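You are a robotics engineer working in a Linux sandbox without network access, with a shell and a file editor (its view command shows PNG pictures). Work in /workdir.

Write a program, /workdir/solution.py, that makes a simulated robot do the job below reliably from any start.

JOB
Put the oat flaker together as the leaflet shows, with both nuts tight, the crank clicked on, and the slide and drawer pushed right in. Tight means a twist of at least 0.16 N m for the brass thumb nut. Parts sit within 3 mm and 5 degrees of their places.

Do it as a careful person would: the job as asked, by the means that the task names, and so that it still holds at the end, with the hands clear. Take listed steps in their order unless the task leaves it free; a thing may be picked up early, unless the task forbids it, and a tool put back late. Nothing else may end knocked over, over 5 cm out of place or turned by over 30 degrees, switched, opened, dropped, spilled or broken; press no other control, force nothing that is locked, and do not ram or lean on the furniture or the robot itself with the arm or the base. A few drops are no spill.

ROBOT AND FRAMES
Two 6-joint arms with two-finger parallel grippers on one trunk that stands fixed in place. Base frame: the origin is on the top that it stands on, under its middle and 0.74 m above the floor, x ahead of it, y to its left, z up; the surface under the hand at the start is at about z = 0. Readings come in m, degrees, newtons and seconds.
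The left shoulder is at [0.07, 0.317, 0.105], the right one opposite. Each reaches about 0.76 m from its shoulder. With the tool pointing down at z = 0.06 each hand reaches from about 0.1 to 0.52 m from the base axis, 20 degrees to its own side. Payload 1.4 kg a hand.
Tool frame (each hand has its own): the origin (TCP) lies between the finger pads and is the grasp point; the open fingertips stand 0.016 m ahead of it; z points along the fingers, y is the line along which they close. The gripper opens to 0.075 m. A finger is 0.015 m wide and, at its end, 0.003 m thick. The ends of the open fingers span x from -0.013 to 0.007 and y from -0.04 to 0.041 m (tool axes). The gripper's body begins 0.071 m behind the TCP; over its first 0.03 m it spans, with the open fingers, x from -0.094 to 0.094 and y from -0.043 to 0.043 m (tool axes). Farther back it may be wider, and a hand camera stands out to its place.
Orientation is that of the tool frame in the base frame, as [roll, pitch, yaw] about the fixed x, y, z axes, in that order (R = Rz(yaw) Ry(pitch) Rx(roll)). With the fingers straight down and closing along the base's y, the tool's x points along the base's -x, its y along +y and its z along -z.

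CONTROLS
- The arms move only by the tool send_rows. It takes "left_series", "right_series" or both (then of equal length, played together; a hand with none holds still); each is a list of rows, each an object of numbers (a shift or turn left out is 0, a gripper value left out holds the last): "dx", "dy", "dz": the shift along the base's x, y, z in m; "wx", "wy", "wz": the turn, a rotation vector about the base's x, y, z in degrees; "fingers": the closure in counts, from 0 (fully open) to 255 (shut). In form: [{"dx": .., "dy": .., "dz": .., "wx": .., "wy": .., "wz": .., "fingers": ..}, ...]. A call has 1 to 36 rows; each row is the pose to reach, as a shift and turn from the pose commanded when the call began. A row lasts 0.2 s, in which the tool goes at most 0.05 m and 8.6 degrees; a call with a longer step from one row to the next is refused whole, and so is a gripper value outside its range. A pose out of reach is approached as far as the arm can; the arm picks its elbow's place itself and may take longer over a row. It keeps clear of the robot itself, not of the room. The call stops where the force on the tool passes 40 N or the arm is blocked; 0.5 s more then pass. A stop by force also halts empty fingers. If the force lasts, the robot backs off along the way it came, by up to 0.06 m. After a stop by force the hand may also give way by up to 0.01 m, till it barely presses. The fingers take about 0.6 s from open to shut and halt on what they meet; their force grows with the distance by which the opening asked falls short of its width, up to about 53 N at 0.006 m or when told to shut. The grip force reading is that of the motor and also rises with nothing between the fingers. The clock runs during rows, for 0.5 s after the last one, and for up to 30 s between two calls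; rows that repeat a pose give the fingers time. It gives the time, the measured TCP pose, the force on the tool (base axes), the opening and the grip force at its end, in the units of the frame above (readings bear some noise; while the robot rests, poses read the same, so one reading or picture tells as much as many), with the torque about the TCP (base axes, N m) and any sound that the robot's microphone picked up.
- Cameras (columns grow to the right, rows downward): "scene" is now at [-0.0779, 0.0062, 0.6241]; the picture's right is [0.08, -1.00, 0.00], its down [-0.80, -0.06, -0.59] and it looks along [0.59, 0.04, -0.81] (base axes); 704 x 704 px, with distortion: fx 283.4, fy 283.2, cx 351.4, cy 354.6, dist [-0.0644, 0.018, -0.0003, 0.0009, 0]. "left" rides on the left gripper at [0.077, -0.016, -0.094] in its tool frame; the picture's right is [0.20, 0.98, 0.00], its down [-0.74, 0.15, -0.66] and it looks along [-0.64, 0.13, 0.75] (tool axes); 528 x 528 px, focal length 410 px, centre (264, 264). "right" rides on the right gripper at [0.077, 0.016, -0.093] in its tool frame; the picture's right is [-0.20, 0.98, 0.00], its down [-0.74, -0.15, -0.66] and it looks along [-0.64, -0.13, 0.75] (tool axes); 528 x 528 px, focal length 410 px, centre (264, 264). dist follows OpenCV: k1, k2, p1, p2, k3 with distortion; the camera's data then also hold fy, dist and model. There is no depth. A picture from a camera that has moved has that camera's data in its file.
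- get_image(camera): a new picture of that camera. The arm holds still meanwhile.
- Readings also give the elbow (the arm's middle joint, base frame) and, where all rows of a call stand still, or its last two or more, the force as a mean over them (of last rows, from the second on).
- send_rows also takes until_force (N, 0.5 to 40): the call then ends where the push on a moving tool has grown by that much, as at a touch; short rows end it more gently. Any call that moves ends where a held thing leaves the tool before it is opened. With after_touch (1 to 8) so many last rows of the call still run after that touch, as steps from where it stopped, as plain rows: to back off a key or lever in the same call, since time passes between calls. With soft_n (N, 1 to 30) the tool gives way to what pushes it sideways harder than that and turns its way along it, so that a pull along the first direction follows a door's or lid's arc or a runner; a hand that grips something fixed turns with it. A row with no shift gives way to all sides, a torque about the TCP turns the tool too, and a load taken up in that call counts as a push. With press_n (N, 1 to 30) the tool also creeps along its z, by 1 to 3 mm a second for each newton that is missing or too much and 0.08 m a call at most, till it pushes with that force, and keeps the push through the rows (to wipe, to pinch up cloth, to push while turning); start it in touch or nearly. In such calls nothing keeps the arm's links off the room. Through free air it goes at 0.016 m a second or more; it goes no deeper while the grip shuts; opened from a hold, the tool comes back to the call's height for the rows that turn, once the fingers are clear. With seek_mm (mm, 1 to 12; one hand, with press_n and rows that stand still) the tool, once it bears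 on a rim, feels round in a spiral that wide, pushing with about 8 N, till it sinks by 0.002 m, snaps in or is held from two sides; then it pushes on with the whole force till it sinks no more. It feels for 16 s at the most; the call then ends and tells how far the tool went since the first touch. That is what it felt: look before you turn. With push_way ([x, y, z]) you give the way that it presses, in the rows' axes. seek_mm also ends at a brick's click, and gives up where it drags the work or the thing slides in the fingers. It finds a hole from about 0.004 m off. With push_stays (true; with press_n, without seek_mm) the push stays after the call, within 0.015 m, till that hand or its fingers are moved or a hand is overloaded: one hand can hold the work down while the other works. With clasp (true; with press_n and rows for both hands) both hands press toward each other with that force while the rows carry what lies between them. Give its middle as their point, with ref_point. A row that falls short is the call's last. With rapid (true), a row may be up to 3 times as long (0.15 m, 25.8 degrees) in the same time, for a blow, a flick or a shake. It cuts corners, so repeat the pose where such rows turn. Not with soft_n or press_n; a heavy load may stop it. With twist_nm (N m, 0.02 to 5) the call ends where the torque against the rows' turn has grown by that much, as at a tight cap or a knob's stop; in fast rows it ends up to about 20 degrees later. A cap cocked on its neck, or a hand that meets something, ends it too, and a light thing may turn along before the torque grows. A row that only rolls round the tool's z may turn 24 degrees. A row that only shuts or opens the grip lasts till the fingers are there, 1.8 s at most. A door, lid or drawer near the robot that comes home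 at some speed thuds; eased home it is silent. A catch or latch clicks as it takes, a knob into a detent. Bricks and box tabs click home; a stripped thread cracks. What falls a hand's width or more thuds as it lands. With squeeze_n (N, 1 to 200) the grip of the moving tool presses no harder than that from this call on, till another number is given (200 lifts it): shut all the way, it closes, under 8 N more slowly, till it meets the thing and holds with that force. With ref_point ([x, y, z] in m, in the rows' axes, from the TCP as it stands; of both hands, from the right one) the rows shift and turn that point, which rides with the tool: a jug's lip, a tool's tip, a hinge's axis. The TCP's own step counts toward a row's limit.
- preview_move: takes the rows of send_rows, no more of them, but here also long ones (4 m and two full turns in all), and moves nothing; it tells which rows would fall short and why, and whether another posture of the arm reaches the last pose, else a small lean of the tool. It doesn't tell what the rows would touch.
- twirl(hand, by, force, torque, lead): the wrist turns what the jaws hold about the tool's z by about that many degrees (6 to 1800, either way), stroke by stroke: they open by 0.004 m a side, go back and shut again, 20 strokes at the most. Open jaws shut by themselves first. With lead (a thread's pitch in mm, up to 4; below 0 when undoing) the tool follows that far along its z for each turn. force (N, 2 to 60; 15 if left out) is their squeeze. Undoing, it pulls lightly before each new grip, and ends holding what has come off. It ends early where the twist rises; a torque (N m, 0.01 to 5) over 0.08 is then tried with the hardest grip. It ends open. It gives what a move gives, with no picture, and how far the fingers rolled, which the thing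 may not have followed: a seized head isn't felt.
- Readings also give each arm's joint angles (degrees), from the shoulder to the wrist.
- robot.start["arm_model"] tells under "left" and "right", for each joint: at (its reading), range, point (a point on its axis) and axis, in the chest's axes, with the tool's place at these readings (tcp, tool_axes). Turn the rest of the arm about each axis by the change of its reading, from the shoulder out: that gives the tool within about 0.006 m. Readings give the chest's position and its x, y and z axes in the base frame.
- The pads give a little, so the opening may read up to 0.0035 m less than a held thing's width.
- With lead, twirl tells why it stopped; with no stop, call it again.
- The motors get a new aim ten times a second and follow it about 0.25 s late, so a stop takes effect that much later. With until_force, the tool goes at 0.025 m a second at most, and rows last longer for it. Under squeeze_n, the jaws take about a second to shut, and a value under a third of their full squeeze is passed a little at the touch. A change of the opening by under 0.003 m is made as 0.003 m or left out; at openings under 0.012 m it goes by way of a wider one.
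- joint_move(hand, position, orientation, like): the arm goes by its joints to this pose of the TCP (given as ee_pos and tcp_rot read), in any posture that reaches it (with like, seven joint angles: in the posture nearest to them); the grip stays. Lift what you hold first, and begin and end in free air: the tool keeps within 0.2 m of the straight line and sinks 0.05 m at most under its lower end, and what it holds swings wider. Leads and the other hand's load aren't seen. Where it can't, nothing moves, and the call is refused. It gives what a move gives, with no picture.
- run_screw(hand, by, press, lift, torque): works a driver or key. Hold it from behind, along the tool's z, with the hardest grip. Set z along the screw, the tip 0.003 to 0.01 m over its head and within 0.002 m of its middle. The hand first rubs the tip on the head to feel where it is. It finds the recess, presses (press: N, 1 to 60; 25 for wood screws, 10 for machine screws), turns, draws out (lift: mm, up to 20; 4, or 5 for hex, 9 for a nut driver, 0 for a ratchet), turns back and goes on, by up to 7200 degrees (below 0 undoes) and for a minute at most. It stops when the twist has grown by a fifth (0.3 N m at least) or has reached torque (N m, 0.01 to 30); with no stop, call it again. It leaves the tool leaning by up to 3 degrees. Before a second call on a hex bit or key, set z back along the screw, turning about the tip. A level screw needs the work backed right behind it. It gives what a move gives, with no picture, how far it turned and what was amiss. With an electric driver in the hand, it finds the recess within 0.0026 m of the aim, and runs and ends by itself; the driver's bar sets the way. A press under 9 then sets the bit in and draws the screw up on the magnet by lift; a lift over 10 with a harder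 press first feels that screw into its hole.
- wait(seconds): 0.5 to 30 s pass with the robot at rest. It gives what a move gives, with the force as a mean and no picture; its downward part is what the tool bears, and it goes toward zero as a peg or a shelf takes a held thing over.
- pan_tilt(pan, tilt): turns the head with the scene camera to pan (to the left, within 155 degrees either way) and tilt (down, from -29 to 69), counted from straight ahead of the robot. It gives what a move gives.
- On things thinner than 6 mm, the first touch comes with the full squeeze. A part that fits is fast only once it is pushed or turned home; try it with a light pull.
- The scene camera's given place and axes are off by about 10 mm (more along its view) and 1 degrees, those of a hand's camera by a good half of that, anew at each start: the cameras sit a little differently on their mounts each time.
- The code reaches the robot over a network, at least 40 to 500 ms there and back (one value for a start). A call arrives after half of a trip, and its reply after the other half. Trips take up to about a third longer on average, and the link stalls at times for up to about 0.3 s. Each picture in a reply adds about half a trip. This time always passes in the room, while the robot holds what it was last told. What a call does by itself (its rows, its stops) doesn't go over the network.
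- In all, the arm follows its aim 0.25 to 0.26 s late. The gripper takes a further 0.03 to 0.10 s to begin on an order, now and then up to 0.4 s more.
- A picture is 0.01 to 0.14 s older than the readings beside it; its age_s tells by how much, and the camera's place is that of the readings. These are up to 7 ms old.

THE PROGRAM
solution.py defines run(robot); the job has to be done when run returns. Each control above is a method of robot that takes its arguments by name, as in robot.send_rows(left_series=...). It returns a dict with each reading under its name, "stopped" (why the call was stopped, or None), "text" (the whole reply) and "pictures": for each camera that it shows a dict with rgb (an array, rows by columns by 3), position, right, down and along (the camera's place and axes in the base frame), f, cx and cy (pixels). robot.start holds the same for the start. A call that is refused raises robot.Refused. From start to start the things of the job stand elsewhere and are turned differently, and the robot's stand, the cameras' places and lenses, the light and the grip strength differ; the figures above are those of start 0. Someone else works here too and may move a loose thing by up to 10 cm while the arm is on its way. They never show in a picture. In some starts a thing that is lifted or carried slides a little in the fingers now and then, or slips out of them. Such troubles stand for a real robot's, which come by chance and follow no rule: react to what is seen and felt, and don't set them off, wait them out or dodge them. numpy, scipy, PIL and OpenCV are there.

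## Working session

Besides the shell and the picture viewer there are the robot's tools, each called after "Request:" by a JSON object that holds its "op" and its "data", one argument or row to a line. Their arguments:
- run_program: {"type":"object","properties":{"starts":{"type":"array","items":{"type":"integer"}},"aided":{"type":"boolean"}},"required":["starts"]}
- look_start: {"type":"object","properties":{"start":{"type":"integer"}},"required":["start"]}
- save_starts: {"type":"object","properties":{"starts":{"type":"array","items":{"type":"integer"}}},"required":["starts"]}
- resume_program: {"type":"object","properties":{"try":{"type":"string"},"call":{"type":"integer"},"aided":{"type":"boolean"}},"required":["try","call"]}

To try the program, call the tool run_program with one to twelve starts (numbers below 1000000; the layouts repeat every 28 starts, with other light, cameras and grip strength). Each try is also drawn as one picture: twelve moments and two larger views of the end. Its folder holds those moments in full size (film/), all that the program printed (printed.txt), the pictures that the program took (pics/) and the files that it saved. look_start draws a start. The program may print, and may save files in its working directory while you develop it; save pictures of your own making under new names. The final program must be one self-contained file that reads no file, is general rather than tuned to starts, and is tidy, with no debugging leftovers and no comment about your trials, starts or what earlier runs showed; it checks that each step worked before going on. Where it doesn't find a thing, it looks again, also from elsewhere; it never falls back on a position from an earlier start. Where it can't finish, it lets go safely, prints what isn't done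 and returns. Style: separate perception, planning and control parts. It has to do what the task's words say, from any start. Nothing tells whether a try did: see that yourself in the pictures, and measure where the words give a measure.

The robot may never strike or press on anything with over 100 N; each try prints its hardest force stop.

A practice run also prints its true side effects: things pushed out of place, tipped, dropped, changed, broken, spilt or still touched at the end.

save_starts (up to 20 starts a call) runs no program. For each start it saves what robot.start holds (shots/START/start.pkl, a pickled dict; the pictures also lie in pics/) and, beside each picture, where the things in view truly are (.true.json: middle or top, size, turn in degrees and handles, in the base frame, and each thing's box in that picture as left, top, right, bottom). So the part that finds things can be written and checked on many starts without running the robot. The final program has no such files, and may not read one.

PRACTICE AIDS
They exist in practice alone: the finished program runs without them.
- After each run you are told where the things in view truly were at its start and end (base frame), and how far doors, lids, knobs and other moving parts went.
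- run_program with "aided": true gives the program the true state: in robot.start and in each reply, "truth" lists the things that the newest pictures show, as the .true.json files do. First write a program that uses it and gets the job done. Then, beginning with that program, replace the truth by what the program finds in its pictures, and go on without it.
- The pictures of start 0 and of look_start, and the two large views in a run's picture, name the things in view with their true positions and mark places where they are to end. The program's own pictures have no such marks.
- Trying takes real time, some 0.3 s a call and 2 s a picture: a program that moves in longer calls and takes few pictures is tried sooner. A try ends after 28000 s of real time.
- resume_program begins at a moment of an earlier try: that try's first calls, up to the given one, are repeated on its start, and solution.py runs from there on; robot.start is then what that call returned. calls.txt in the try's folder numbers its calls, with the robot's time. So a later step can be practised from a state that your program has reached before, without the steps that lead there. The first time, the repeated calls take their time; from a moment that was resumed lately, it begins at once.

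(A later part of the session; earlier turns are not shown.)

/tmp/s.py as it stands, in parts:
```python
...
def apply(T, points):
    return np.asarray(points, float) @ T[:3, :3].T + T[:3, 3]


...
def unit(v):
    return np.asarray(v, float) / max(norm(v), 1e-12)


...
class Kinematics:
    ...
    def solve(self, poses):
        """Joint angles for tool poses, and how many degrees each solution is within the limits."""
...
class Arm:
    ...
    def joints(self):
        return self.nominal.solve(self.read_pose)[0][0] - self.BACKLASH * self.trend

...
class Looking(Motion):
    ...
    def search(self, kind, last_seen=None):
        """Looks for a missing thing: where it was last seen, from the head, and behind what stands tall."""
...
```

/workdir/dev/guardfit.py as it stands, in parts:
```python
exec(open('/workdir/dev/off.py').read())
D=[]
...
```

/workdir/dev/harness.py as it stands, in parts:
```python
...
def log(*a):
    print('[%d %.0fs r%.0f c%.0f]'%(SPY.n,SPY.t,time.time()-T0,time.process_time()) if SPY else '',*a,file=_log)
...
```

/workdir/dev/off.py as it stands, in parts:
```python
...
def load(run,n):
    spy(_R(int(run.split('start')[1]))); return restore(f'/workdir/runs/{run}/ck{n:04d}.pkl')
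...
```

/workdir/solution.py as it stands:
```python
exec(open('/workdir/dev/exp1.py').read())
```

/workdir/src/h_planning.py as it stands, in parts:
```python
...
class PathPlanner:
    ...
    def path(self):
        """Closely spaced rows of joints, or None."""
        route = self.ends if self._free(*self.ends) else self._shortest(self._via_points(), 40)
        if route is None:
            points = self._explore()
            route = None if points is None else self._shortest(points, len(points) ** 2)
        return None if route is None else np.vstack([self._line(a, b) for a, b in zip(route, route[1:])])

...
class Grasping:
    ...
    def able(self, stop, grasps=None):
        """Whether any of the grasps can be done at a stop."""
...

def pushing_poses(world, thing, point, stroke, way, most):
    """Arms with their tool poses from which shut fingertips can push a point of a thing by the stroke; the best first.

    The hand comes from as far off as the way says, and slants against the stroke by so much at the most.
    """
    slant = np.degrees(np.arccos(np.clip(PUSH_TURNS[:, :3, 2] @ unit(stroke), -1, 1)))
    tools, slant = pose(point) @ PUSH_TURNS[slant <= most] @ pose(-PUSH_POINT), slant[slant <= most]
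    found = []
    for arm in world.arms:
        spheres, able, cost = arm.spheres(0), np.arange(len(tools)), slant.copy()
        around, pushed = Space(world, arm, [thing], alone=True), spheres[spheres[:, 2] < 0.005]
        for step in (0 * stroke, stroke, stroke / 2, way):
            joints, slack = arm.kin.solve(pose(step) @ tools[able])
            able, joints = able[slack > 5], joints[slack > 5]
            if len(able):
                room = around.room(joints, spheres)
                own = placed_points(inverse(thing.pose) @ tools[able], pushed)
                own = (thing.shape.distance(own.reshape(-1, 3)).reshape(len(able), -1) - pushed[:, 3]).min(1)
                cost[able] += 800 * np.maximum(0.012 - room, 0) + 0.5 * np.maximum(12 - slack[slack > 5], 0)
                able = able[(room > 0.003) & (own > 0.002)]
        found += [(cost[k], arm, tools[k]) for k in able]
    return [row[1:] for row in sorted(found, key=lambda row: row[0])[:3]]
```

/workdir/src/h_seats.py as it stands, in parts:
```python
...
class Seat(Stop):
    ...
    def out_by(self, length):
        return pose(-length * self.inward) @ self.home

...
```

```bash
cd /workdir && sed -n 80,130p dev/harness.py && cat > /tmp/pp.py <<'EOF'
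exec(open('/workdir/dev/off.py').read())
src=open('/workdir/src/h_planning.py').read()
i=src.index('def pushing_poses'); new=src[i:].replace('def pushing_poses','def pp2').replace("                able = able[(room","                cost[able] += W * np.maximum(joints[:, 2] - LIM, 0)\n                able = able[(room")
exec(new)
for st in (122,124,127,132,133,134,135,136,137,138,139,140):
    run='068_start%d'%st
    L=open(f'/workdir/runs/{run}/log.txt').read()
    n=int(re.search(r'\[(\d+) [^\n]*CHECKPOINT drawer',L).group(1))
    s=load(run,n)
    for nm in ('drawer','slide'):
        step=[x for x in s.steps if x.name==nm][0]; t,seat=step.part,step.seat
        keep=t.place; t.place=seat.out_by(0.03 if nm=='drawer' else 0.02)
        stroke=seat.inward*(seat.out(t.place)+0.002); pt=apply(t.place,np.array(s.HANDLES[nm])*MM)
        out=[]
        for W,LIM in ((0,150),(0.6,150),(1.5,150)):
            r=pp2(s.world,t,pt,stroke,-0.02*unit(stroke),60)
            if not r: out.append('none'); continue
            a,T=r[0]; q=a.kin.solve(T)[0][0]
            out.append('%s el %.0f sl %.0f tz %.2f'%('L' if a is s.left else 'R',q[2],np.degrees(np.arccos(T[:3,2]@unit(stroke))),T[2,2]))
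        t.place=keep
        print(st,nm,'Y %.2f'%s.world.frame.place[1,3],' | '.join(out))
EOF
python3 /tmp/pp.py
```

```text
        if s.world.frame is None:
            Job.survey(s); log('frame',s.world.frame.place[:2,3]*1e3,yaw_of(s.world.frame.place)); checkpoint(s,'calibrated')
    def persist(s,step):
        if step.done: return
        if step.title==s.until: raise KeyboardInterrupt('stop')
        Job.persist(s,step); checkpoint(s,step.title)
def go(s):
    try: s.run()
    except (Exception,KeyboardInterrupt): log(traceback.format_exc())
def ck(run,title):
    d='/workdir/runs/%s_start%d'%(run,start_number())
    n=int([l for l in open(d+'/log.txt') if 'CHECKPOINT '+title in l][0][1:].split()[0]); return '%s/ck%04d.pkl'%(d,n)
122 drawer Y -0.00 L el 160 sl 21 tz -0.26 | L el 147 sl 29 tz -0.42 | L el 147 sl 29 tz -0.42
122 slide Y -0.00 L el 158 sl 16 tz -0.09 | L el 148 sl 16 tz -0.09 | L el 148 sl 16 tz -0.09
124 drawer Y -0.10 R el 153 sl 25 tz -0.42 | R el 141 sl 25 tz -0.42 | R el 141 sl 25 tz -0.42
124 slide Y -0.10 R el 159 sl 15 tz -0.09 | R el 147 sl 15 tz -0.26 | R el 147 sl 15 tz -0.26
127 drawer Y 0.00 R el 94 sl 38 tz -0.57 | R el 94 sl 38 tz -0.57 | R el 94 sl 38 tz -0.57
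127 slide Y 0.00 L el 155 sl 16 tz -0.09 | L el 149 sl 16 tz -0.09 | L el 149 sl 16 tz -0.09
132 drawer Y -0.05 R el 162 sl 29 tz -0.42 | R el 128 sl 35 tz -0.57 | R el 128 sl 35 tz -0.57
132 slide Y -0.05 R el 163 sl 16 tz -0.09 | L el 149 sl 16 tz -0.09 | L el 149 sl 16 tz -0.09
133 drawer Y -0.00 R el 152 sl 29 tz -0.42 | R el 152 sl 29 tz -0.42 | L el 145 sl 38 tz -0.57
133 slide Y -0.00 L el 154 sl 16 tz -0.09 | L el 149 sl 16 tz -0.09 | L el 149 sl 16 tz -0.09
134 drawer Y -0.00 R el 152 sl 29 tz -0.42 | L el 151 sl 28 tz -0.42 | R el 145 sl 38 tz -0.57
134 slide Y -0.00 L el 154 sl 15 tz -0.09 | L el 149 sl 15 tz -0.09 | L el 149 sl 15 tz -0.09
135 drawer Y 0.05 L el 143 sl 25 tz -0.42 | L el 143 sl 25 tz -0.42 | L el 143 sl 25 tz -0.42
135 slide Y 0.05 R el 149 sl 15 tz -0.09 | R el 149 sl 15 tz -0.09 | R el 149 sl 15 tz -0.09
136 drawer Y 0.11 L el 155 sl 25 tz -0.42 | R el 146 sl 31 tz -0.26 | R el 146 sl 31 tz -0.26
136 slide Y 0.11 L el 161 sl 18 tz -0.09 | L el 143 sl 15 tz -0.26 | L el 143 sl 15 tz -0.26
137 drawer Y 0.05 L el 142 sl 25 tz -0.42 | L el 142 sl 25 tz -0.42 | L el 142 sl 25 tz -0.42
137 slide Y 0.05 L el 162 sl 16 tz -0.09 | R el 149 sl 15 tz -0.09 | R el 149 sl 15 tz -0.09
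138 drawer Y -0.01 L el 159 sl 20 tz -0.26 | L el 152 sl 28 tz -0.42 | L el 146 sl 28 tz -0.42
138 slide Y -0.01 L el 158 sl 14 tz -0.09 | L el 148 sl 14 tz -0.09 | L el 148 sl 14 tz -0.09
139 drawer Y -0.10 R el 165 sl 29 tz -0.42 | L el 148 sl 34 tz -0.26 | L el 148 sl 34 tz -0.26
139 slide Y -0.10 R el 163 sl 15 tz -0.09 | R el 146 sl 21 tz -0.26 | R el 146 sl 21 tz -0.26
140 drawer Y 0.05 R el 161 sl 32 tz -0.26 | L el 140 sl 38 tz -0.57 | L el 140 sl 38 tz -0.57
140 slide Y 0.05 L el 163 sl 17 tz -0.09 | R el 133 sl 20 tz -0.26 | R el 133 sl 20 tz -0.26
```

```bash
cd /workdir && python3 - <<'EOF'
import sys; sys.path.insert(0,'/workdir/dev')
p='/workdir/src/h_planning.py'; s=open(p).read()
a="""                able = able[(room > 0.003) & (own > 0.002)]
"""
b="""                cost[able] += 0.6 * np.maximum(joints[:, 2] - 150, 0)
"""+a
assert s.count(a)==1; s=s.replace(a,b)
a="""    The hand comes from as far off as the way says, and slants against the stroke by so much at the most.
"""
b=a+"""    Good poses slant little, leave room and do not fold the elbow tightly.
"""
assert s.count(a)==1; s=s.replace(a,b)
open(p,'w').write(s)
EOF
cp -r src snap/s21 && python3 dev/build.py && wc solution.py && sed -n 1,60p solution.py && cat dev/build.py
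```

```text
undefined set()
unused defs set()
unused globals set()
set-only attrs set()
unused local resting {'_place'}
lines 3126 long []
  3126  19042 159442 solution.py
"""Puts the oat flaker together as its leaflet shows.

Models     give the shapes of the parts, the hands and the arms, and keep track of where everything is.
Perception fits those shapes to the pictures: on the table, in the hand and in the flaker.
Planning   chooses views, grasps, halts for regrasping, paths, and the way of each part into its seat.
Control    moves the arms, checks each step by sight or feel, and takes it up again where it has failed.
"""

import collections
import functools
import itertools

import cv2
import numpy as np
from scipy import ndimage
from scipy.optimize import least_squares
from scipy.sparse.csgraph import dijkstra
from scipy.spatial import ConvexHull, cKDTree
from scipy.spatial.transform import Rotation

# =====================================================================================
# Geometry.  Poses are 4x4 matrices, lengths are metres and angles are degrees.
# =====================================================================================

MM = 0.001
X, Y, Z = np.eye(3)


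def pose(position=(0, 0, 0), rotation=None):
    T = np.eye(4)
    T[:3, 3] = position
    if rotation is not None:
        T[:3, :3] = rotation
    return T


def shift(x=0.0, y=0.0, z=0.0):
    return pose((x, y, z))


def turn(axis, degrees):
    return pose(rotation=cv2.Rodrigues(np.asarray(axis, float) * np.radians(degrees))[0])


def inverse(T):
    return pose(-T[:3, :3].T @ T[:3, 3], T[:3, :3].T)


def apply(T, points):
    return np.asarray(points, float) @ T[:3, :3].T + T[:3, 3]


def yaw_of(T):
    return np.degrees(np.arctan2(T[1, 0], T[0, 0]))


def wrap(angle, period=360.0):
    return (angle + period / 2) % period - period / 2


"""build.py [out]: concatenates src into a self-contained file, without the development lines"""
import glob,sys,re,ast
out=sys.argv[1] if len(sys.argv)>1 else '/workdir/solution.py'
parts=[]
for f in sorted(glob.glob('/workdir/src/*.py')):
    parts.append('\n'.join(l for l in open(f).read().split('\n') if not l.rstrip().endswith('#D')).strip('\n'))
text='\n\n\n'.join(parts)+'\n'
tree=ast.parse(text)
open(out,'w').write(text)
# crude unused / undefined name check
import builtins
defs={n.name for n in ast.walk(tree) if isinstance(n,(ast.FunctionDef,ast.ClassDef))}
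stores={n.id for n in ast.walk(tree) if isinstance(n,ast.Name) and isinstance(n.ctx,ast.Store)}|{a.arg for n in ast.walk(tree) if isinstance(n,ast.arguments) for a in n.args+n.kwonlyargs+[x for x in (n.vararg,n.kwarg) if x]}
imps={(a.asname or a.name).split('.')[0] for n in ast.walk(tree) if isinstance(n,(ast.Import,ast.ImportFrom)) for a in n.names}
exc={n.name for n in ast.walk(tree) if isinstance(n,ast.ExceptHandler) and n.name}
loads={n.id for n in ast.walk(tree) if isinstance(n,ast.Name) and isinstance(n.ctx,ast.Load)}
attrs={n.attr for n in ast.walk(tree) if isinstance(n,ast.Attribute) and isinstance(n.ctx,ast.Load)}
print('undefined',loads-defs-stores-imps-exc-set(dir(builtins)))
print('unused defs',{d for d in defs|imps if d not in loads|attrs and not d.startswith('__') and d!='run'})
top={t.id for n in tree.body if isinstance(n,ast.Assign) for x in n.targets for t in ast.walk(x) if isinstance(t,ast.Name)}
print('unused globals',top-loads)
print('set-only attrs',{n.attr for n in ast.walk(tree) if isinstance(n,ast.Attribute) and isinstance(n.ctx,ast.Store)}-attrs)
for fn in ast.walk(tree):
    if isinstance(fn,ast.FunctionDef):
        st={n.id for n in ast.walk(fn) if isinstance(n,ast.Name) and isinstance(n.ctx,ast.Store)}|{a.arg for a in fn.args.args if a.arg!='self'}
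        ld={n.id for n in ast.walk(fn) if isinstance(n,ast.Name) and isinstance(n.ctx,ast.Load)}
        if st-ld-{'_'}: print('unused local',fn.name,st-ld-{'_'})
print('lines',text.count('\n'),'long',[i+1 for i,l in enumerate(text.split('\n')) if len(l)>125])
```

Request:
{"op": "run_program", "data": {
  "starts": [141,142,143,144,145,146,147,148,149,150,151,152],
  "aided": false
}}

```text
start 141: the program ran to its end; ended at 1865 s after 918 calls; force stops 0; side effects: none; picture: runs/069_start141/film.png
truly, at the start (base frame, m): bronze bush middle [0.482, -0.019, 0.011], turned -1.0 degrees; bronze bush middle [0.478, 0.14, 0.011], turned -65.0 degrees; bronze bush middle [0.494, 0.08, 0.011], turned 53.0 degrees; bronze bush middle [0.23, 0.149, 0.011], turned 110.0 degrees; long roller middle [0.443, 0.306, 0.024], turned 172.0 degrees; short roller middle [0.506, 0.304, 0.024], turned -8.0 degrees; clear guard middle [0.272, 0.337, 0.035], turned -120.0 degrees; bearing clamp middle [0.295, 0.553, 0.012], turned 78.0 degrees; clear guard middle [0.313, 0.312, 0.035], turned -120.0 degrees; oat hopper middle [0.602, -0.169, 0.056], turned -155.0 degrees; feed slide middle [0.305, -0.265, 0.009], turned 64.0 degrees; hopper lid middle [0.469, -0.355, 0.02], turned 15.0 degrees; flake drawer middle [0.291, -0.402, 0.029], turned -6.0 degrees; brass thumb nut middle [0.198, 0.009, 0.008], turned 67.0 degrees; brass thumb nut middle [0.157, -0.102, 0.008], turned -155.0 degrees; flaker crank middle [0.43, -0.092, 0.01], turned -8.0 degrees
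truly, at the end (base frame, m): bronze bush middle [0.335, -0.001, 0.119], turned -90.0 degrees; bronze bush middle [0.365, -0.001, 0.119], turned 90.0 degrees; long roller middle [0.335, 0.045, 0.118], turned 0.0 degrees; short roller middle [0.365, 0.05, 0.118], turned 0.0 degrees; clear guard middle [0.312, 0.05, 0.108], turned 90.0 degrees; bearing clamp middle [0.349, 0.101, 0.136], turned 90.0 degrees; bearing clamp middle [0.349, -0.001, 0.136], turned 90.0 degrees; oat hopper middle [0.351, 0.05, 0.188], turned -90.0 degrees; feed slide middle [0.339, 0.05, 0.167], turned -90.0 degrees; hopper lid middle [0.35, 0.05, 0.257], turned 90.0 degrees; flake drawer middle [0.33, 0.051, 0.047], turned -90.0 degrees; brass thumb nut middle [0.35, -0.001, 0.156], turned -95.0 degrees; flaker crank middle [0.335, -0.065, 0.081], turned 172.0 degrees; follower middle [0.275, -0.925, 0.02], turned -90.0 degrees; slotted block middle [0.287, 0.328, 0.009], turned -121.0 degrees
The flaker is put together.

start 142: the program ran to its end; ended at 1765 s after 906 calls; force stops 0; side effects: none; picture: runs/069_start142/film.png
truly, at the start (base frame, m): bronze bush middle [0.253, 0.35, 0.011], turned 179.0 degrees; bronze bush middle [0.375, 0.101, 0.011], turned 162.0 degrees; bronze bush middle [0.543, -0.052, 0.011], turned 138.0 degrees; bronze bush middle [0.332, 0.191, 0.011], turned -159.0 degrees; long roller middle [0.447, 0.164, 0.024], turned -175.0 degrees; short roller middle [0.509, 0.175, 0.024], turned 5.0 degrees; clear guard middle [0.144, 0.173, 0.035], turned -67.0 degrees; bearing clamp middle [0.472, 0.325, 0.012], turned -74.0 degrees; clear guard middle [0.189, 0.191, 0.035], turned -67.0 degrees; bearing clamp middle [0.398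, 0.438, 0.012], turned 29.0 degrees; oat hopper middle [0.548, -0.17, 0.056], turned 90.0 degrees; feed slide middle [0.223, -0.275, 0.009], turned 95.0 degrees; hopper lid middle [0.524, -0.327, 0.02], turned -76.0 degrees; flake drawer middle [0.387, -0.501, 0.029], turned 70.0 degrees; brass thumb nut middle [0.212, -0.052, 0.008], turned -133.0 degrees; brass thumb nut middle [0.232, -0.185, 0.008], turned 75.0 degrees
truly, at the end (base frame, m): bronze bush middle [0.365, 0.001, 0.119], turned -90.0 degrees; bronze bush middle [0.334, 0.001, 0.119], turned -90.0 degrees; long roller middle [0.334, -0.056, 0.118], turned 0.0 degrees; short roller middle [0.365, -0.049, 0.118], turned 0.0 degrees; clear guard middle [0.312, -0.05, 0.108], turned -90.0 degrees; bearing clamp middle [0.349, 0.001, 0.136], turned -90.0 degrees; bearing clamp middle [0.35, -0.101, 0.136], turned 91.0 degrees; oat hopper middle [0.351, -0.05, 0.188], turned -90.0 degrees; feed slide middle [0.339, -0.05, 0.167], turned -90.0 degrees; hopper lid middle [0.35, -0.051, 0.257], turned 0.0 degrees; flake drawer middle [0.33, -0.051, 0.047], turned -90.0 degrees; brass thumb nut middle [0.35, 0.001, 0.156], turned -127.0 degrees; brass thumb nut middle [0.35, -0.101, 0.156], turned 131.0 degrees; flaker crank middle [0.334, -0.165, 0.081], turned 5.0 degrees
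The flaker is put together.

start 143: the program ran to its end; ended at 1359 s after 830 calls; force stops 0; side effects: none; picture: runs/069_start143/film.png
truly, at the start (base frame, m): bronze bush middle [0.231, 0.101, 0.011], turned 2.0 degrees; bronze bush middle [0.238, 0.043, 0.011], turned 104.0 degrees; bronze bush middle [0.496, 0.362, 0.011], turned -56.0 degrees; bronze bush middle [0.27, 0.147, 0.011], turned -83.0 degrees; long roller middle [0.429, 0.231, 0.024], turned 160.0 degrees; short roller middle [0.49, 0.216, 0.024], turned -20.0 degrees; clear guard middle [0.249, 0.31, 0.035], turned -68.0 degrees; bearing clamp middle [0.289, 0.431, 0.012], turned -130.0 degrees; clear guard middle [0.293, 0.328, 0.035], turned -68.0 degrees; bearing clamp middle [0.248, 0.22, 0.012], turned 113.0 degrees; oat hopper middle [0.507, -0.072, 0.056], turned -128.0 degrees; feed slide middle [0.276, -0.275, 0.009], turned 111.0 degrees; hopper lid middle [0.505, -0.328, 0.02], turned -69.0 degrees; flake drawer middle [0.285, -0.456, 0.029], turned 150.0 degrees; brass thumb nut middle [0.18, -0.137, 0.008], turned -107.0 degrees; brass thumb nut middle [0.102, -0.177, 0.008], turned -73.0 degrees
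truly, at the end (base frame, m): bronze bush middle [0.365, 0.051, 0.119], turned 90.0 degrees; long roller middle [0.334, -0.005, 0.118], turned 0.0 degrees; short roller middle [0.365, 0.001, 0.118], turned 0.0 degrees; bearing clamp middle [0.35, -0.05, 0.136], turned -90.0 degrees; clear guard middle [0.312, 0.0, 0.108], turned -90.0 degrees; bearing clamp middle [0.349, 0.051, 0.136], turned 90.0 degrees; oat hopper middle [0.351, 0.001, 0.188], turned -90.0 degrees; feed slide middle [0.339, 0.001, 0.167], turned -90.0 degrees; hopper lid middle [0.351, 0.0, 0.257], turned 0.0 degrees; flake drawer middle [0.33, -0.001, 0.047], turned -90.0 degrees; brass thumb nut middle [0.35, 0.051, 0.156], turned -42.0 degrees; brass thumb nut middle [0.35, -0.051, 0.156], turned 23.0 degrees; flaker crank middle [0.336, -0.115, 0.082], turned 0.0 degrees; follower middle [0.275, -0.975, 0.02], turned -90.0 degrees; slotted block middle [0.263, 0.316, 0.009], turned -68.0 degrees
The flaker is put together.

start 144: the program ran to its end; ended at 1372 s after 836 calls; force stops 0; side effects: none; picture: runs/069_start144/film.png
truly, at the start (base frame, m): bronze bush middle [0.165, -0.062, 0.011], turned 7.0 degrees; bronze bush middle [0.406, 0.225, 0.011], turned -166.0 degrees; bronze bush middle [0.258, 0.507, 0.011], turned 101.0 degrees; bronze bush middle [0.282, 0.255, 0.011], turned -60.0 degrees; long roller middle [0.38, 0.374, 0.024], turned 165.0 degrees; short roller middle [0.442, 0.363, 0.024], turned -15.0 degrees; clear guard middle [0.215, 0.378, 0.035], turned -70.0 degrees; bearing clamp middle [0.368, 0.537, 0.012], turned -116.0 degrees; clear guard middle [0.26, 0.395, 0.035], turned -70.0 degrees; bearing clamp middle [0.449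, 0.638, 0.012], turned -30.0 degrees; oat hopper middle [0.594, 0.029, 0.056], turned 141.0 degrees; feed slide middle [0.268, -0.197, 0.009], turned -59.0 degrees; hopper lid middle [0.482, -0.396, 0.02], turned 178.0 degrees; flake drawer middle [0.246, -0.364, 0.029], turned 143.0 degrees; brass thumb nut middle [0.308, -0.024, 0.008], turned 177.0 degrees; brass thumb nut middle [0.248, -0.046, 0.008], turned -76.0 degrees
truly, at the end (base frame, m): bronze bush middle [0.334, 0.049, 0.119], turned 89.0 degrees; bronze bush middle [0.365, 0.049, 0.119], turned -90.0 degrees; long roller middle [0.334, 0.095, 0.118], turned -1.0 degrees; short roller middle [0.365, 0.1, 0.118], turned 0.0 degrees; bearing clamp middle [0.35, 0.151, 0.136], turned -89.0 degrees; clear guard middle [0.312, 0.1, 0.108], turned 90.0 degrees; bearing clamp middle [0.35, 0.049, 0.136], turned -90.0 degrees; oat hopper middle [0.35, 0.099, 0.188], turned -90.0 degrees; feed slide middle [0.339, 0.099, 0.167], turned -90.0 degrees; hopper lid middle [0.35, 0.099, 0.257], turned -90.0 degrees; flake drawer middle [0.33, 0.1, 0.047], turned -90.0 degrees; brass thumb nut middle [0.35, 0.151, 0.156], turned 143.0 degrees; brass thumb nut middle [0.35, 0.049, 0.156], turned -31.0 degrees; flaker crank middle [0.332, -0.015, 0.081], turned 179.0 degrees; slotted block middle [0.235, 0.385, 0.009], turned -70.0 degrees; follower middle [0.275, -0.875, 0.02], turned -90.0 degrees
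The flaker is put together.

start 145: the program ran to its end; ended at 1537 s after 998 calls; force stops 0; side effects: none; picture: runs/069_start145/film.png
truly, at the start (base frame, m): bronze bush middle [0.141, 0.125, 0.011], turned 119.0 degrees; bronze bush middle [0.196, 0.124, 0.011], turned -42.0 degrees; bronze bush middle [0.46, 0.024, 0.011], turned -19.0 degrees; bronze bush middle [0.52, 0.269, 0.011], turned 163.0 degrees; long roller middle [0.379, 0.205, 0.024], turned 170.0 degrees; short roller middle [0.441, 0.2, 0.024], turned -10.0 degrees; clear guard middle [0.254, 0.311, 0.035], turned -116.0 degrees; bearing clamp middle [0.522, 0.086, 0.012], turned -7.0 degrees; clear guard middle [0.297, 0.29, 0.035], turned -116.0 degrees; bearing clamp middle [0.486, 0.455, 0.012], turned -92.0 degrees; oat hopper middle [0.609, -0.131, 0.056], turned 101.0 degrees; feed slide middle [0.39, -0.192, 0.009], turned -82.0 degrees; hopper lid middle [0.534, -0.346, 0.02], turned -87.0 degrees; flake drawer middle [0.367, -0.449, 0.029], turned 60.0 degrees; brass thumb nut middle [0.247, -0.266, 0.008], turned -16.0 degrees; brass thumb nut middle [0.14, -0.185, 0.008], turned -161.0 degrees
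truly, at the end (base frame, m): long roller middle [0.334, -0.005, 0.118], turned 0.0 degrees; short roller middle [0.365, 0.0, 0.118], turned 0.0 degrees; clear guard middle [0.312, 0.0, 0.108], turned 90.0 degrees; bearing clamp middle [0.35, -0.052, 0.136], turned -89.0 degrees; bearing clamp middle [0.349, 0.051, 0.136], turned -90.0 degrees; oat hopper middle [0.349, 0.0, 0.188], turned -90.0 degrees; feed slide middle [0.338, 0.0, 0.167], turned -90.0 degrees; hopper lid middle [0.348, 0.0, 0.257], turned 0.0 degrees; flake drawer middle [0.33, -0.001, 0.047], turned -90.0 degrees; brass thumb nut middle [0.35, -0.051, 0.156], turned -1.0 degrees; brass thumb nut middle [0.35, 0.051, 0.156], turned -63.0 degrees; flaker crank middle [0.334, -0.115, 0.081], turned 1.0 degrees; follower middle [0.275, -0.975, 0.02], turned -90.0 degrees
The flaker is put together.

start 146: the program ran to its end; ended at 2130 s after 1015 calls; force stops 0; side effects: none; picture: runs/069_start146/film.png
truly, at the start (base frame, m): bronze bush middle [0.233, 0.066, 0.011], turned 162.0 degrees; bronze bush middle [0.414, 0.45, 0.011], turned -173.0 degrees; bronze bush middle [0.122, 0.205, 0.011], turned -66.0 degrees; bronze bush middle [0.235, 0.236, 0.011], turned -50.0 degrees; long roller middle [0.433, 0.16, 0.024], turned -165.0 degrees; short roller middle [0.492, 0.182, 0.024], turned 15.0 degrees; clear guard middle [0.277, 0.367, 0.035], turned -114.0 degrees; clear guard middle [0.321, 0.348, 0.035], turned -114.0 degrees; bearing clamp middle [0.472, 0.496, 0.012], turned -176.0 degrees; oat hopper middle [0.522, -0.16, 0.056], turned -5.0 degrees; feed slide middle [0.231, -0.265, 0.009], turned 75.0 degrees; hopper lid middle [0.428, -0.457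, 0.02], turned -90.0 degrees; flake drawer middle [0.225, -0.445, 0.029], turned 15.0 degrees; brass thumb nut middle [0.121, -0.002, 0.008], turned -150.0 degrees; brass thumb nut middle [0.164, -0.18, 0.008], turned -147.0 degrees; flaker crank middle [0.296, -0.152, 0.01], turned -6.0 degrees
truly, at the end (base frame, m): bronze bush middle [0.365, 0.051, 0.119], turned -90.0 degrees; bronze bush middle [0.335, -0.051, 0.119], turned 90.0 degrees; long roller middle [0.335, -0.006, 0.118], turned 0.0 degrees; short roller middle [0.365, 0.001, 0.119], turned 0.0 degrees; clear guard middle [0.312, 0.0, 0.108], turned 90.0 degrees; bearing clamp middle [0.35, -0.051, 0.136], turned -90.0 degrees; bearing clamp middle [0.349, 0.052, 0.136], turned 90.0 degrees; oat hopper middle [0.35, 0.0, 0.188], turned -90.0 degrees; feed slide middle [0.339, -0.001, 0.167], turned -90.0 degrees; hopper lid middle [0.35, -0.001, 0.257], turned 0.0 degrees; flake drawer middle [0.33, 0.001, 0.047], turned -90.0 degrees; brass thumb nut middle [0.35, 0.051, 0.156], turned -92.0 degrees; brass thumb nut middle [0.35, -0.051, 0.156], turned -109.0 degrees; flaker crank middle [0.335, -0.115, 0.081], turned 10.0 degrees; slotted block middle [0.295, 0.359, 0.009], turned -114.0 degrees; follower middle [0.275, -0.975, 0.02], turned -90.0 degrees
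The flaker is put together.

start 147: the program ran to its end; ended at 1313 s after 815 calls; force stops 0; side effects: none; picture: runs/069_start147/film.png
truly, at the start (base frame, m): bronze bush middle [0.098, 0.179, 0.011], turned 100.0 degrees; bronze bush middle [0.566, -0.071, 0.011], turned 136.0 degrees; bronze bush middle [0.476, -0.144, 0.011], turned -36.0 degrees; bronze bush middle [0.179, 0.03, 0.011], turned -70.0 degrees; long roller middle [0.406, 0.099, 0.024], turned 155.0 degrees; short roller middle [0.465, 0.079, 0.024], turned -25.0 degrees; clear guard middle [0.28, 0.26, 0.035], turned -66.0 degrees; bearing clamp middle [0.446, 0.295, 0.012], turned -116.0 degrees; clear guard middle [0.324, 0.28, 0.035], turned -66.0 degrees; bearing clamp middle [0.188, 0.142, 0.012], turned -34.0 degrees; oat hopper middle [0.573, -0.315, 0.056], turned -139.0 degrees; feed slide middle [0.3, -0.378, 0.009], turned -65.0 degrees; hopper lid middle [0.464, -0.536, 0.02], turned -58.0 degrees; flake drawer middle [0.193, -0.555, 0.029], turned 34.0 degrees; brass thumb nut middle [0.246, -0.184, 0.008], turned -26.0 degrees; brass thumb nut middle [0.277, -0.256, 0.008], turned 108.0 degrees
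truly, at the end (base frame, m): bronze bush middle [0.335, -0.049, 0.119], turned 90.0 degrees; bronze bush middle [0.365, -0.049, 0.119], turned -90.0 degrees; long roller middle [0.335, -0.105, 0.118], turned 0.0 degrees; short roller middle [0.365, -0.099, 0.119], turned 0.0 degrees; bearing clamp middle [0.35, -0.151, 0.136], turned -90.0 degrees; clear guard middle [0.312, -0.1, 0.108], turned -90.0 degrees; bearing clamp middle [0.35, -0.05, 0.136], turned -90.0 degrees; oat hopper middle [0.351, -0.1, 0.188], turned -90.0 degrees; feed slide middle [0.339, -0.099, 0.167], turned -90.0 degrees; hopper lid middle [0.351, -0.099, 0.257], turned 0.0 degrees; flake drawer middle [0.33, -0.1, 0.047], turned -90.0 degrees; brass thumb nut middle [0.35, -0.049, 0.156], turned -37.0 degrees; flaker crank middle [0.335, -0.215, 0.081], turned 2.0 degrees
The flaker is put together.

start 148: the program ran to its end; ended at 1443 s after 880 calls; force stops 0; side effects: none; picture: runs/069_start148/film.png
truly, at the start (base frame, m): bronze bush middle [0.437, 0.125, 0.011], turned -43.0 degrees; bronze bush middle [0.449, 0.473, 0.011], turned 40.0 degrees; bronze bush middle [0.451, -0.136, 0.011], turned -96.0 degrees; bronze bush middle [0.384, 0.405, 0.011], turned 69.0 degrees; long roller middle [0.393, 0.259, 0.024], turned 160.0 degrees; short roller middle [0.453, 0.244, 0.024], turned -20.0 degrees; clear guard middle [0.236, 0.263, 0.035], turned -60.0 degrees; bearing clamp middle [0.293, 0.396, 0.012], turned -78.0 degrees; clear guard middle [0.277, 0.288, 0.035], turned -60.0 degrees; oat hopper middle [0.589, -0.246, 0.056], turned -78.0 degrees; feed slide middle [0.38, -0.26, 0.009], turned -100.0 degrees; hopper lid middle [0.472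, -0.437, 0.02], turned -170.0 degrees; flake drawer middle [0.294, -0.432, 0.029], turned -138.0 degrees; brass thumb nut middle [0.243, -0.241, 0.008], turned -57.0 degrees; brass thumb nut middle [0.188, -0.235, 0.008], turned -80.0 degrees; flaker crank middle [0.306, -0.165, 0.01], turned 6.0 degrees
truly, at the end (base frame, m): long roller middle [0.335, -0.005, 0.118], turned 0.0 degrees; short roller middle [0.365, 0.001, 0.118], turned 0.0 degrees; bearing clamp middle [0.35, 0.052, 0.136], turned -88.0 degrees; clear guard middle [0.312, 0.0, 0.108], turned -90.0 degrees; bearing clamp middle [0.35, -0.051, 0.136], turned 92.0 degrees; oat hopper middle [0.349, 0.001, 0.188], turned -90.0 degrees; feed slide middle [0.337, 0.001, 0.167], turned -90.0 degrees; hopper lid middle [0.349, 0.0, 0.257], turned -90.0 degrees; flake drawer middle [0.33, 0.0, 0.047], turned -90.0 degrees; brass thumb nut middle [0.35, 0.051, 0.156], turned -46.0 degrees; brass thumb nut middle [0.35, -0.051, 0.156], turned 7.0 degrees; flaker crank middle [0.332, -0.115, 0.082], turned 180.0 degrees; follower middle [0.275, -0.975, 0.02], turned -90.0 degrees
The flaker is put together.

start 149: the program ran to its end; ended at 1642 s after 875 calls; force stops 0; side effects: none; picture: runs/069_start149/film.png
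truly, at the start (base frame, m): bronze bush middle [0.431, -0.014, 0.011], turned 15.0 degrees; bronze bush middle [0.305, 0.279, 0.011], turned -137.0 degrees; bronze bush middle [0.151, 0.254, 0.011], turned -170.0 degrees; long roller middle [0.403, 0.285, 0.024], turned -160.0 degrees; short roller middle [0.46, 0.312, 0.024], turned 20.0 degrees; clear guard middle [0.253, 0.402, 0.035], turned -111.0 degrees; bearing clamp middle [0.448, 0.46, 0.012], turned 14.0 degrees; clear guard middle [0.298, 0.385, 0.035], turned -111.0 degrees; bearing clamp middle [0.14, 0.491, 0.012], turned -150.0 degrees; oat hopper middle [0.597, 0.061, 0.056], turned 45.0 degrees; feed slide middle [0.284, -0.229, 0.009], turned 54.0 degrees; hopper lid middle [0.508, -0.235, 0.02], turned 66.0 degrees; flake drawer middle [0.309, -0.385, 0.029], turned 5.0 degrees; brass thumb nut middle [0.188, 0.101, 0.008], turned -28.0 degrees; brass thumb nut middle [0.192, 0.002, 0.008], turned 96.0 degrees; flaker crank middle [0.283, -0.03, 0.01], turned -25.0 degrees
truly, at the end (base frame, m): bronze bush middle [0.335, 0.049, 0.119], turned -90.0 degrees; bronze bush middle [0.365, 0.049, 0.119], turned -90.0 degrees; long roller middle [0.335, 0.095, 0.118], turned 0.0 degrees; short roller middle [0.365, 0.099, 0.118], turned 0.0 degrees; clear guard middle [0.312, 0.1, 0.108], turned 90.0 degrees; bearing clamp middle [0.35, 0.15, 0.136], turned -90.0 degrees; bearing clamp middle [0.349, 0.049, 0.136], turned 90.0 degrees; oat hopper middle [0.35, 0.099, 0.188], turned -90.0 degrees; feed slide middle [0.339, 0.099, 0.167], turned -90.0 degrees; hopper lid middle [0.35, 0.099, 0.257], turned 90.0 degrees; flake drawer middle [0.33, 0.1, 0.047], turned -90.0 degrees; brass thumb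 nut middle [0.35, 0.151, 0.156], turned 16.0 degrees; brass thumb nut middle [0.35, 0.049, 0.156], turned 128.0 degrees; flaker crank middle [0.335, -0.015, 0.081], turned 23.0 degrees; follower middle [0.275, -0.875, 0.02], turned -90.0 degrees; slotted block middle [0.272, 0.394, 0.009], turned -111.0 degrees
The flaker is put together.

start 150: the program ran to its end; ended at 1983 s after 968 calls; force stops 0; side effects: none; picture: runs/069_start150/film.png
truly, at the start (base frame, m): bronze bush middle [0.413, 0.337, 0.011], turned -59.0 degrees; bronze bush middle [0.228, 0.097, 0.011], turned 179.0 degrees; bronze bush middle [0.478, -0.035, 0.011], turned -59.0 degrees; bronze bush middle [0.197, 0.0, 0.011], turned 48.0 degrees; long roller middle [0.454, 0.15, 0.024], turned -174.0 degrees; short roller middle [0.516, 0.162, 0.024], turned 6.0 degrees; clear guard middle [0.33, 0.237, 0.035], turned -79.0 degrees; clear guard middle [0.377, 0.247, 0.035], turned -79.0 degrees; bearing clamp middle [0.498, 0.338, 0.012], turned 158.0 degrees; oat hopper middle [0.492, -0.168, 0.056], turned 150.0 degrees; feed slide middle [0.211, -0.377, 0.009], turned -71.0 degrees; hopper lid middle [0.466, -0.366, 0.02], turned -93.0 degrees; flake drawer middle [0.256, -0.542, 0.029], turned -48.0 degrees; brass thumb nut middle [0.092, -0.085, 0.008], turned -55.0 degrees; brass thumb nut middle [0.282, -0.11, 0.008], turned 71.0 degrees; flaker crank middle [0.33, -0.2, 0.01], turned -2.0 degrees
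truly, at the end (base frame, m): bronze bush middle [0.365, 0.051, 0.119], turned -90.0 degrees; long roller middle [0.334, -0.005, 0.119], turned 0.0 degrees; short roller middle [0.366, 0.0, 0.118], turned 0.0 degrees; bearing clamp middle [0.35, -0.051, 0.136], turned 90.0 degrees; clear guard middle [0.312, 0.0, 0.108], turned -90.0 degrees; bearing clamp middle [0.349, 0.051, 0.136], turned 90.0 degrees; oat hopper middle [0.35, 0.0, 0.188], turned -90.0 degrees; feed slide middle [0.339, 0.0, 0.167], turned -90.0 degrees; hopper lid middle [0.351, 0.0, 0.257], turned 0.0 degrees; flake drawer middle [0.33, -0.001, 0.047], turned -90.0 degrees; brass thumb nut middle [0.35, -0.051, 0.156], turned -67.0 degrees; brass thumb nut middle [0.35, 0.051, 0.156], turned 101.0 degrees; flaker crank middle [0.333, -0.115, 0.082], turned 179.0 degrees; follower middle [0.275, -0.975, 0.02], turned -90.0 degrees
The flaker is put together.

start 151: the program ran to its end; ended at 1526 s after 907 calls; force stops 1, the hardest at 43 N; side effects: none; picture: runs/069_start151/film.png
truly, at the start (base frame, m): bronze bush middle [0.309, 0.017, 0.011], turned -19.0 degrees; bronze bush middle [0.221, 0.162, 0.011], turned -131.0 degrees; bronze bush middle [0.311, 0.292, 0.011], turned 97.0 degrees; bronze bush middle [0.189, -0.083, 0.011], turned 166.0 degrees; long roller middle [0.445, 0.142, 0.024], turned 177.0 degrees; short roller middle [0.508, 0.144, 0.024], turned -3.0 degrees; clear guard middle [0.328, 0.192, 0.035], turned -107.0 degrees; bearing clamp middle [0.487, 0.301, 0.012], turned 40.0 degrees; clear guard middle [0.374, 0.179, 0.035], turned -107.0 degrees; bearing clamp middle [0.085, 0.141, 0.012], turned 100.0 degrees; oat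 hopper middle [0.612, -0.171, 0.056], turned 150.0 degrees; feed slide middle [0.403, -0.39, 0.009], turned -144.0 degrees; hopper lid middle [0.59, -0.439, 0.02], turned -69.0 degrees; flake drawer middle [0.193, -0.479, 0.029], turned 145.0 degrees; brass thumb nut middle [0.205, -0.232, 0.008], turned -34.0 degrees; brass thumb nut middle [0.235, -0.179, 0.008], turned -16.0 degrees
truly, at the end (base frame, m): bronze bush middle [0.365, -0.049, 0.119], turned -90.0 degrees; bronze bush middle [0.334, -0.049, 0.119], turned 90.0 degrees; long roller middle [0.334, -0.105, 0.118], turned 0.0 degrees; short roller middle [0.365, -0.1, 0.118], turned 0.0 degrees; clear guard middle [0.312, -0.1, 0.108], turned -90.0 degrees; bearing clamp middle [0.35, -0.151, 0.136], turned 89.0 degrees; bearing clamp middle [0.349, -0.049, 0.136], turned -90.0 degrees; oat hopper middle [0.351, -0.099, 0.188], turned -90.0 degrees; feed slide middle [0.339, -0.099, 0.167], turned -90.0 degrees; hopper lid middle [0.351, -0.099, 0.257], turned 0.0 degrees; flake drawer middle [0.33, -0.101, 0.047], turned -90.0 degrees; brass thumb nut middle [0.35, -0.049, 0.156], turned 19.0 degrees; flaker crank middle [0.335, -0.215, 0.081], turned 167.0 degrees
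The flaker is put together.

start 152: the program ran to its end; ended at 1700 s after 1002 calls; force stops 2, the hardest at 46 N; side effects: none; picture: runs/069_start152/film.png
truly, at the start (base frame, m): bronze bush middle [0.101, 0.066, 0.011], turned -95.0 degrees; bronze bush middle [0.474, -0.126, 0.011], turned -31.0 degrees; bronze bush middle [0.233, 0.14, 0.011], turned 89.0 degrees; bronze bush middle [0.234, 0.067, 0.011], turned 81.0 degrees; long roller middle [0.403, 0.058, 0.024], turned -145.0 degrees; short roller middle [0.451, 0.098, 0.024], turned 35.0 degrees; clear guard middle [0.365, 0.296, 0.035], turned -79.0 degrees; bearing clamp middle [0.19, 0.229, 0.012], turned -107.0 degrees; clear guard middle [0.412, 0.306, 0.035], turned -79.0 degrees; bearing clamp middle [0.489, 0.359, 0.012], turned -132.0 degrees; oat hopper middle [0.592, -0.155, 0.056], turned -119.0 degrees; feed slide middle [0.338, -0.345, 0.009], turned 100.0 degrees; hopper lid middle [0.582, -0.341, 0.02], turned -35.0 degrees; flake drawer middle [0.382, -0.509, 0.029], turned -126.0 degrees; brass thumb nut middle [0.149, -0.184, 0.008], turned 10.0 degrees; flaker crank middle [0.294, -0.246, 0.01], turned -9.0 degrees
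truly, at the end (base frame, m): bronze bush middle [0.365, -0.049, 0.119], turned -90.0 degrees; bronze bush middle [0.334, -0.049, 0.119], turned 90.0 degrees; long roller middle [0.334, -0.105, 0.118], turned 0.0 degrees; short roller middle [0.365, -0.1, 0.118], turned 0.0 degrees; bearing clamp middle [0.349, -0.049, 0.136], turned -90.0 degrees; clear guard middle [0.312, -0.1, 0.108], turned -90.0 degrees; bearing clamp middle [0.35, -0.152, 0.136], turned 90.0 degrees; oat hopper middle [0.35, -0.099, 0.188], turned -91.0 degrees; feed slide middle [0.338, -0.099, 0.167], turned -91.0 degrees; hopper lid middle [0.351, -0.098, 0.257], turned 0.0 degrees; flake drawer middle [0.328, -0.1, 0.047], turned -89.0 degrees; brass thumb nut middle [0.35, -0.049, 0.156], turned 45.0 degrees; flaker crank middle [0.333, -0.215, 0.081], turned 172.0 degrees
The flaker is put together.
```

View /workdir/runs/069_start152/film.png

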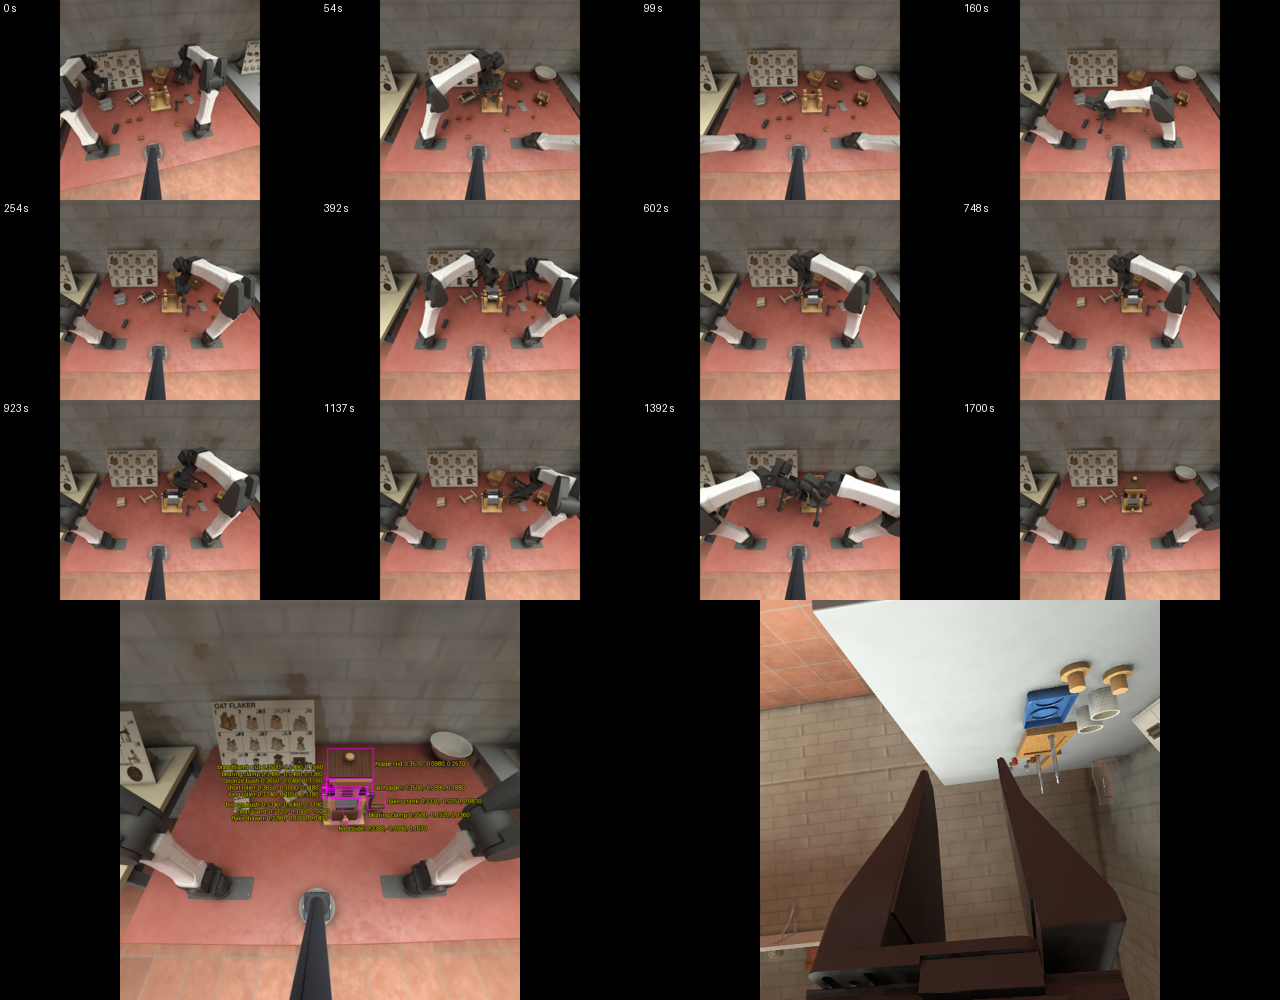

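```bash
cd /workdir && ls runs/069_start152 runs/069_start152/film && for s in 151 152; do echo == $s; grep -n -i -E 'stop|force' runs/069_start$s/calls.txt | cut -c1-220 | tail -8; done; tail -30 runs/069_start152/calls.txt | cut -c1-160
```

```text
runs/069_start152:
calls.txt
film
film.png
pics
printed.txt
solution.py

runs/069_start152/film:
00_0s.png
01_54s.png
02_99s.png
03_160s.png
04_254s.png
05_392s.png
06_602s.png
07_748s.png
08_923s.png
09_1137s.png
10_1392s.png
11_1700s.png
== 151
== 152
973 1661.4 s get_image
974 1661.6 s preview_move
975 1664.6 s send_rows
976 1664.8 s preview_move
977 1669.5 s send_rows
978 1669.5 s get_image
979 1669.7 s preview_move
980 1669.8 s get_image
981 1669.9 s get_image
982 1671.7 s send_rows
983 1671.8 s get_image
984 1671.9 s get_image
985 1675.8 s send_rows
986 1677.8 s send_rows
987 1679.8 s send_rows
988 1680.9 s send_rows
989 1681.0 s get_image
990 1681.1 s get_image
991 1685.1 s send_rows
992 1685.9 s send_rows
993 1686.6 s send_rows
994 1687.9 s send_rows
995 1688.8 s send_rows
996 1688.9 s get_image
997 1689.0 s get_image
998 1689.4 s preview_move
999 1694.0 s send_rows
1000 1694.1 s preview_move
1001 1698.9 s send_rows
1002 1699.6 s joint_move
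```

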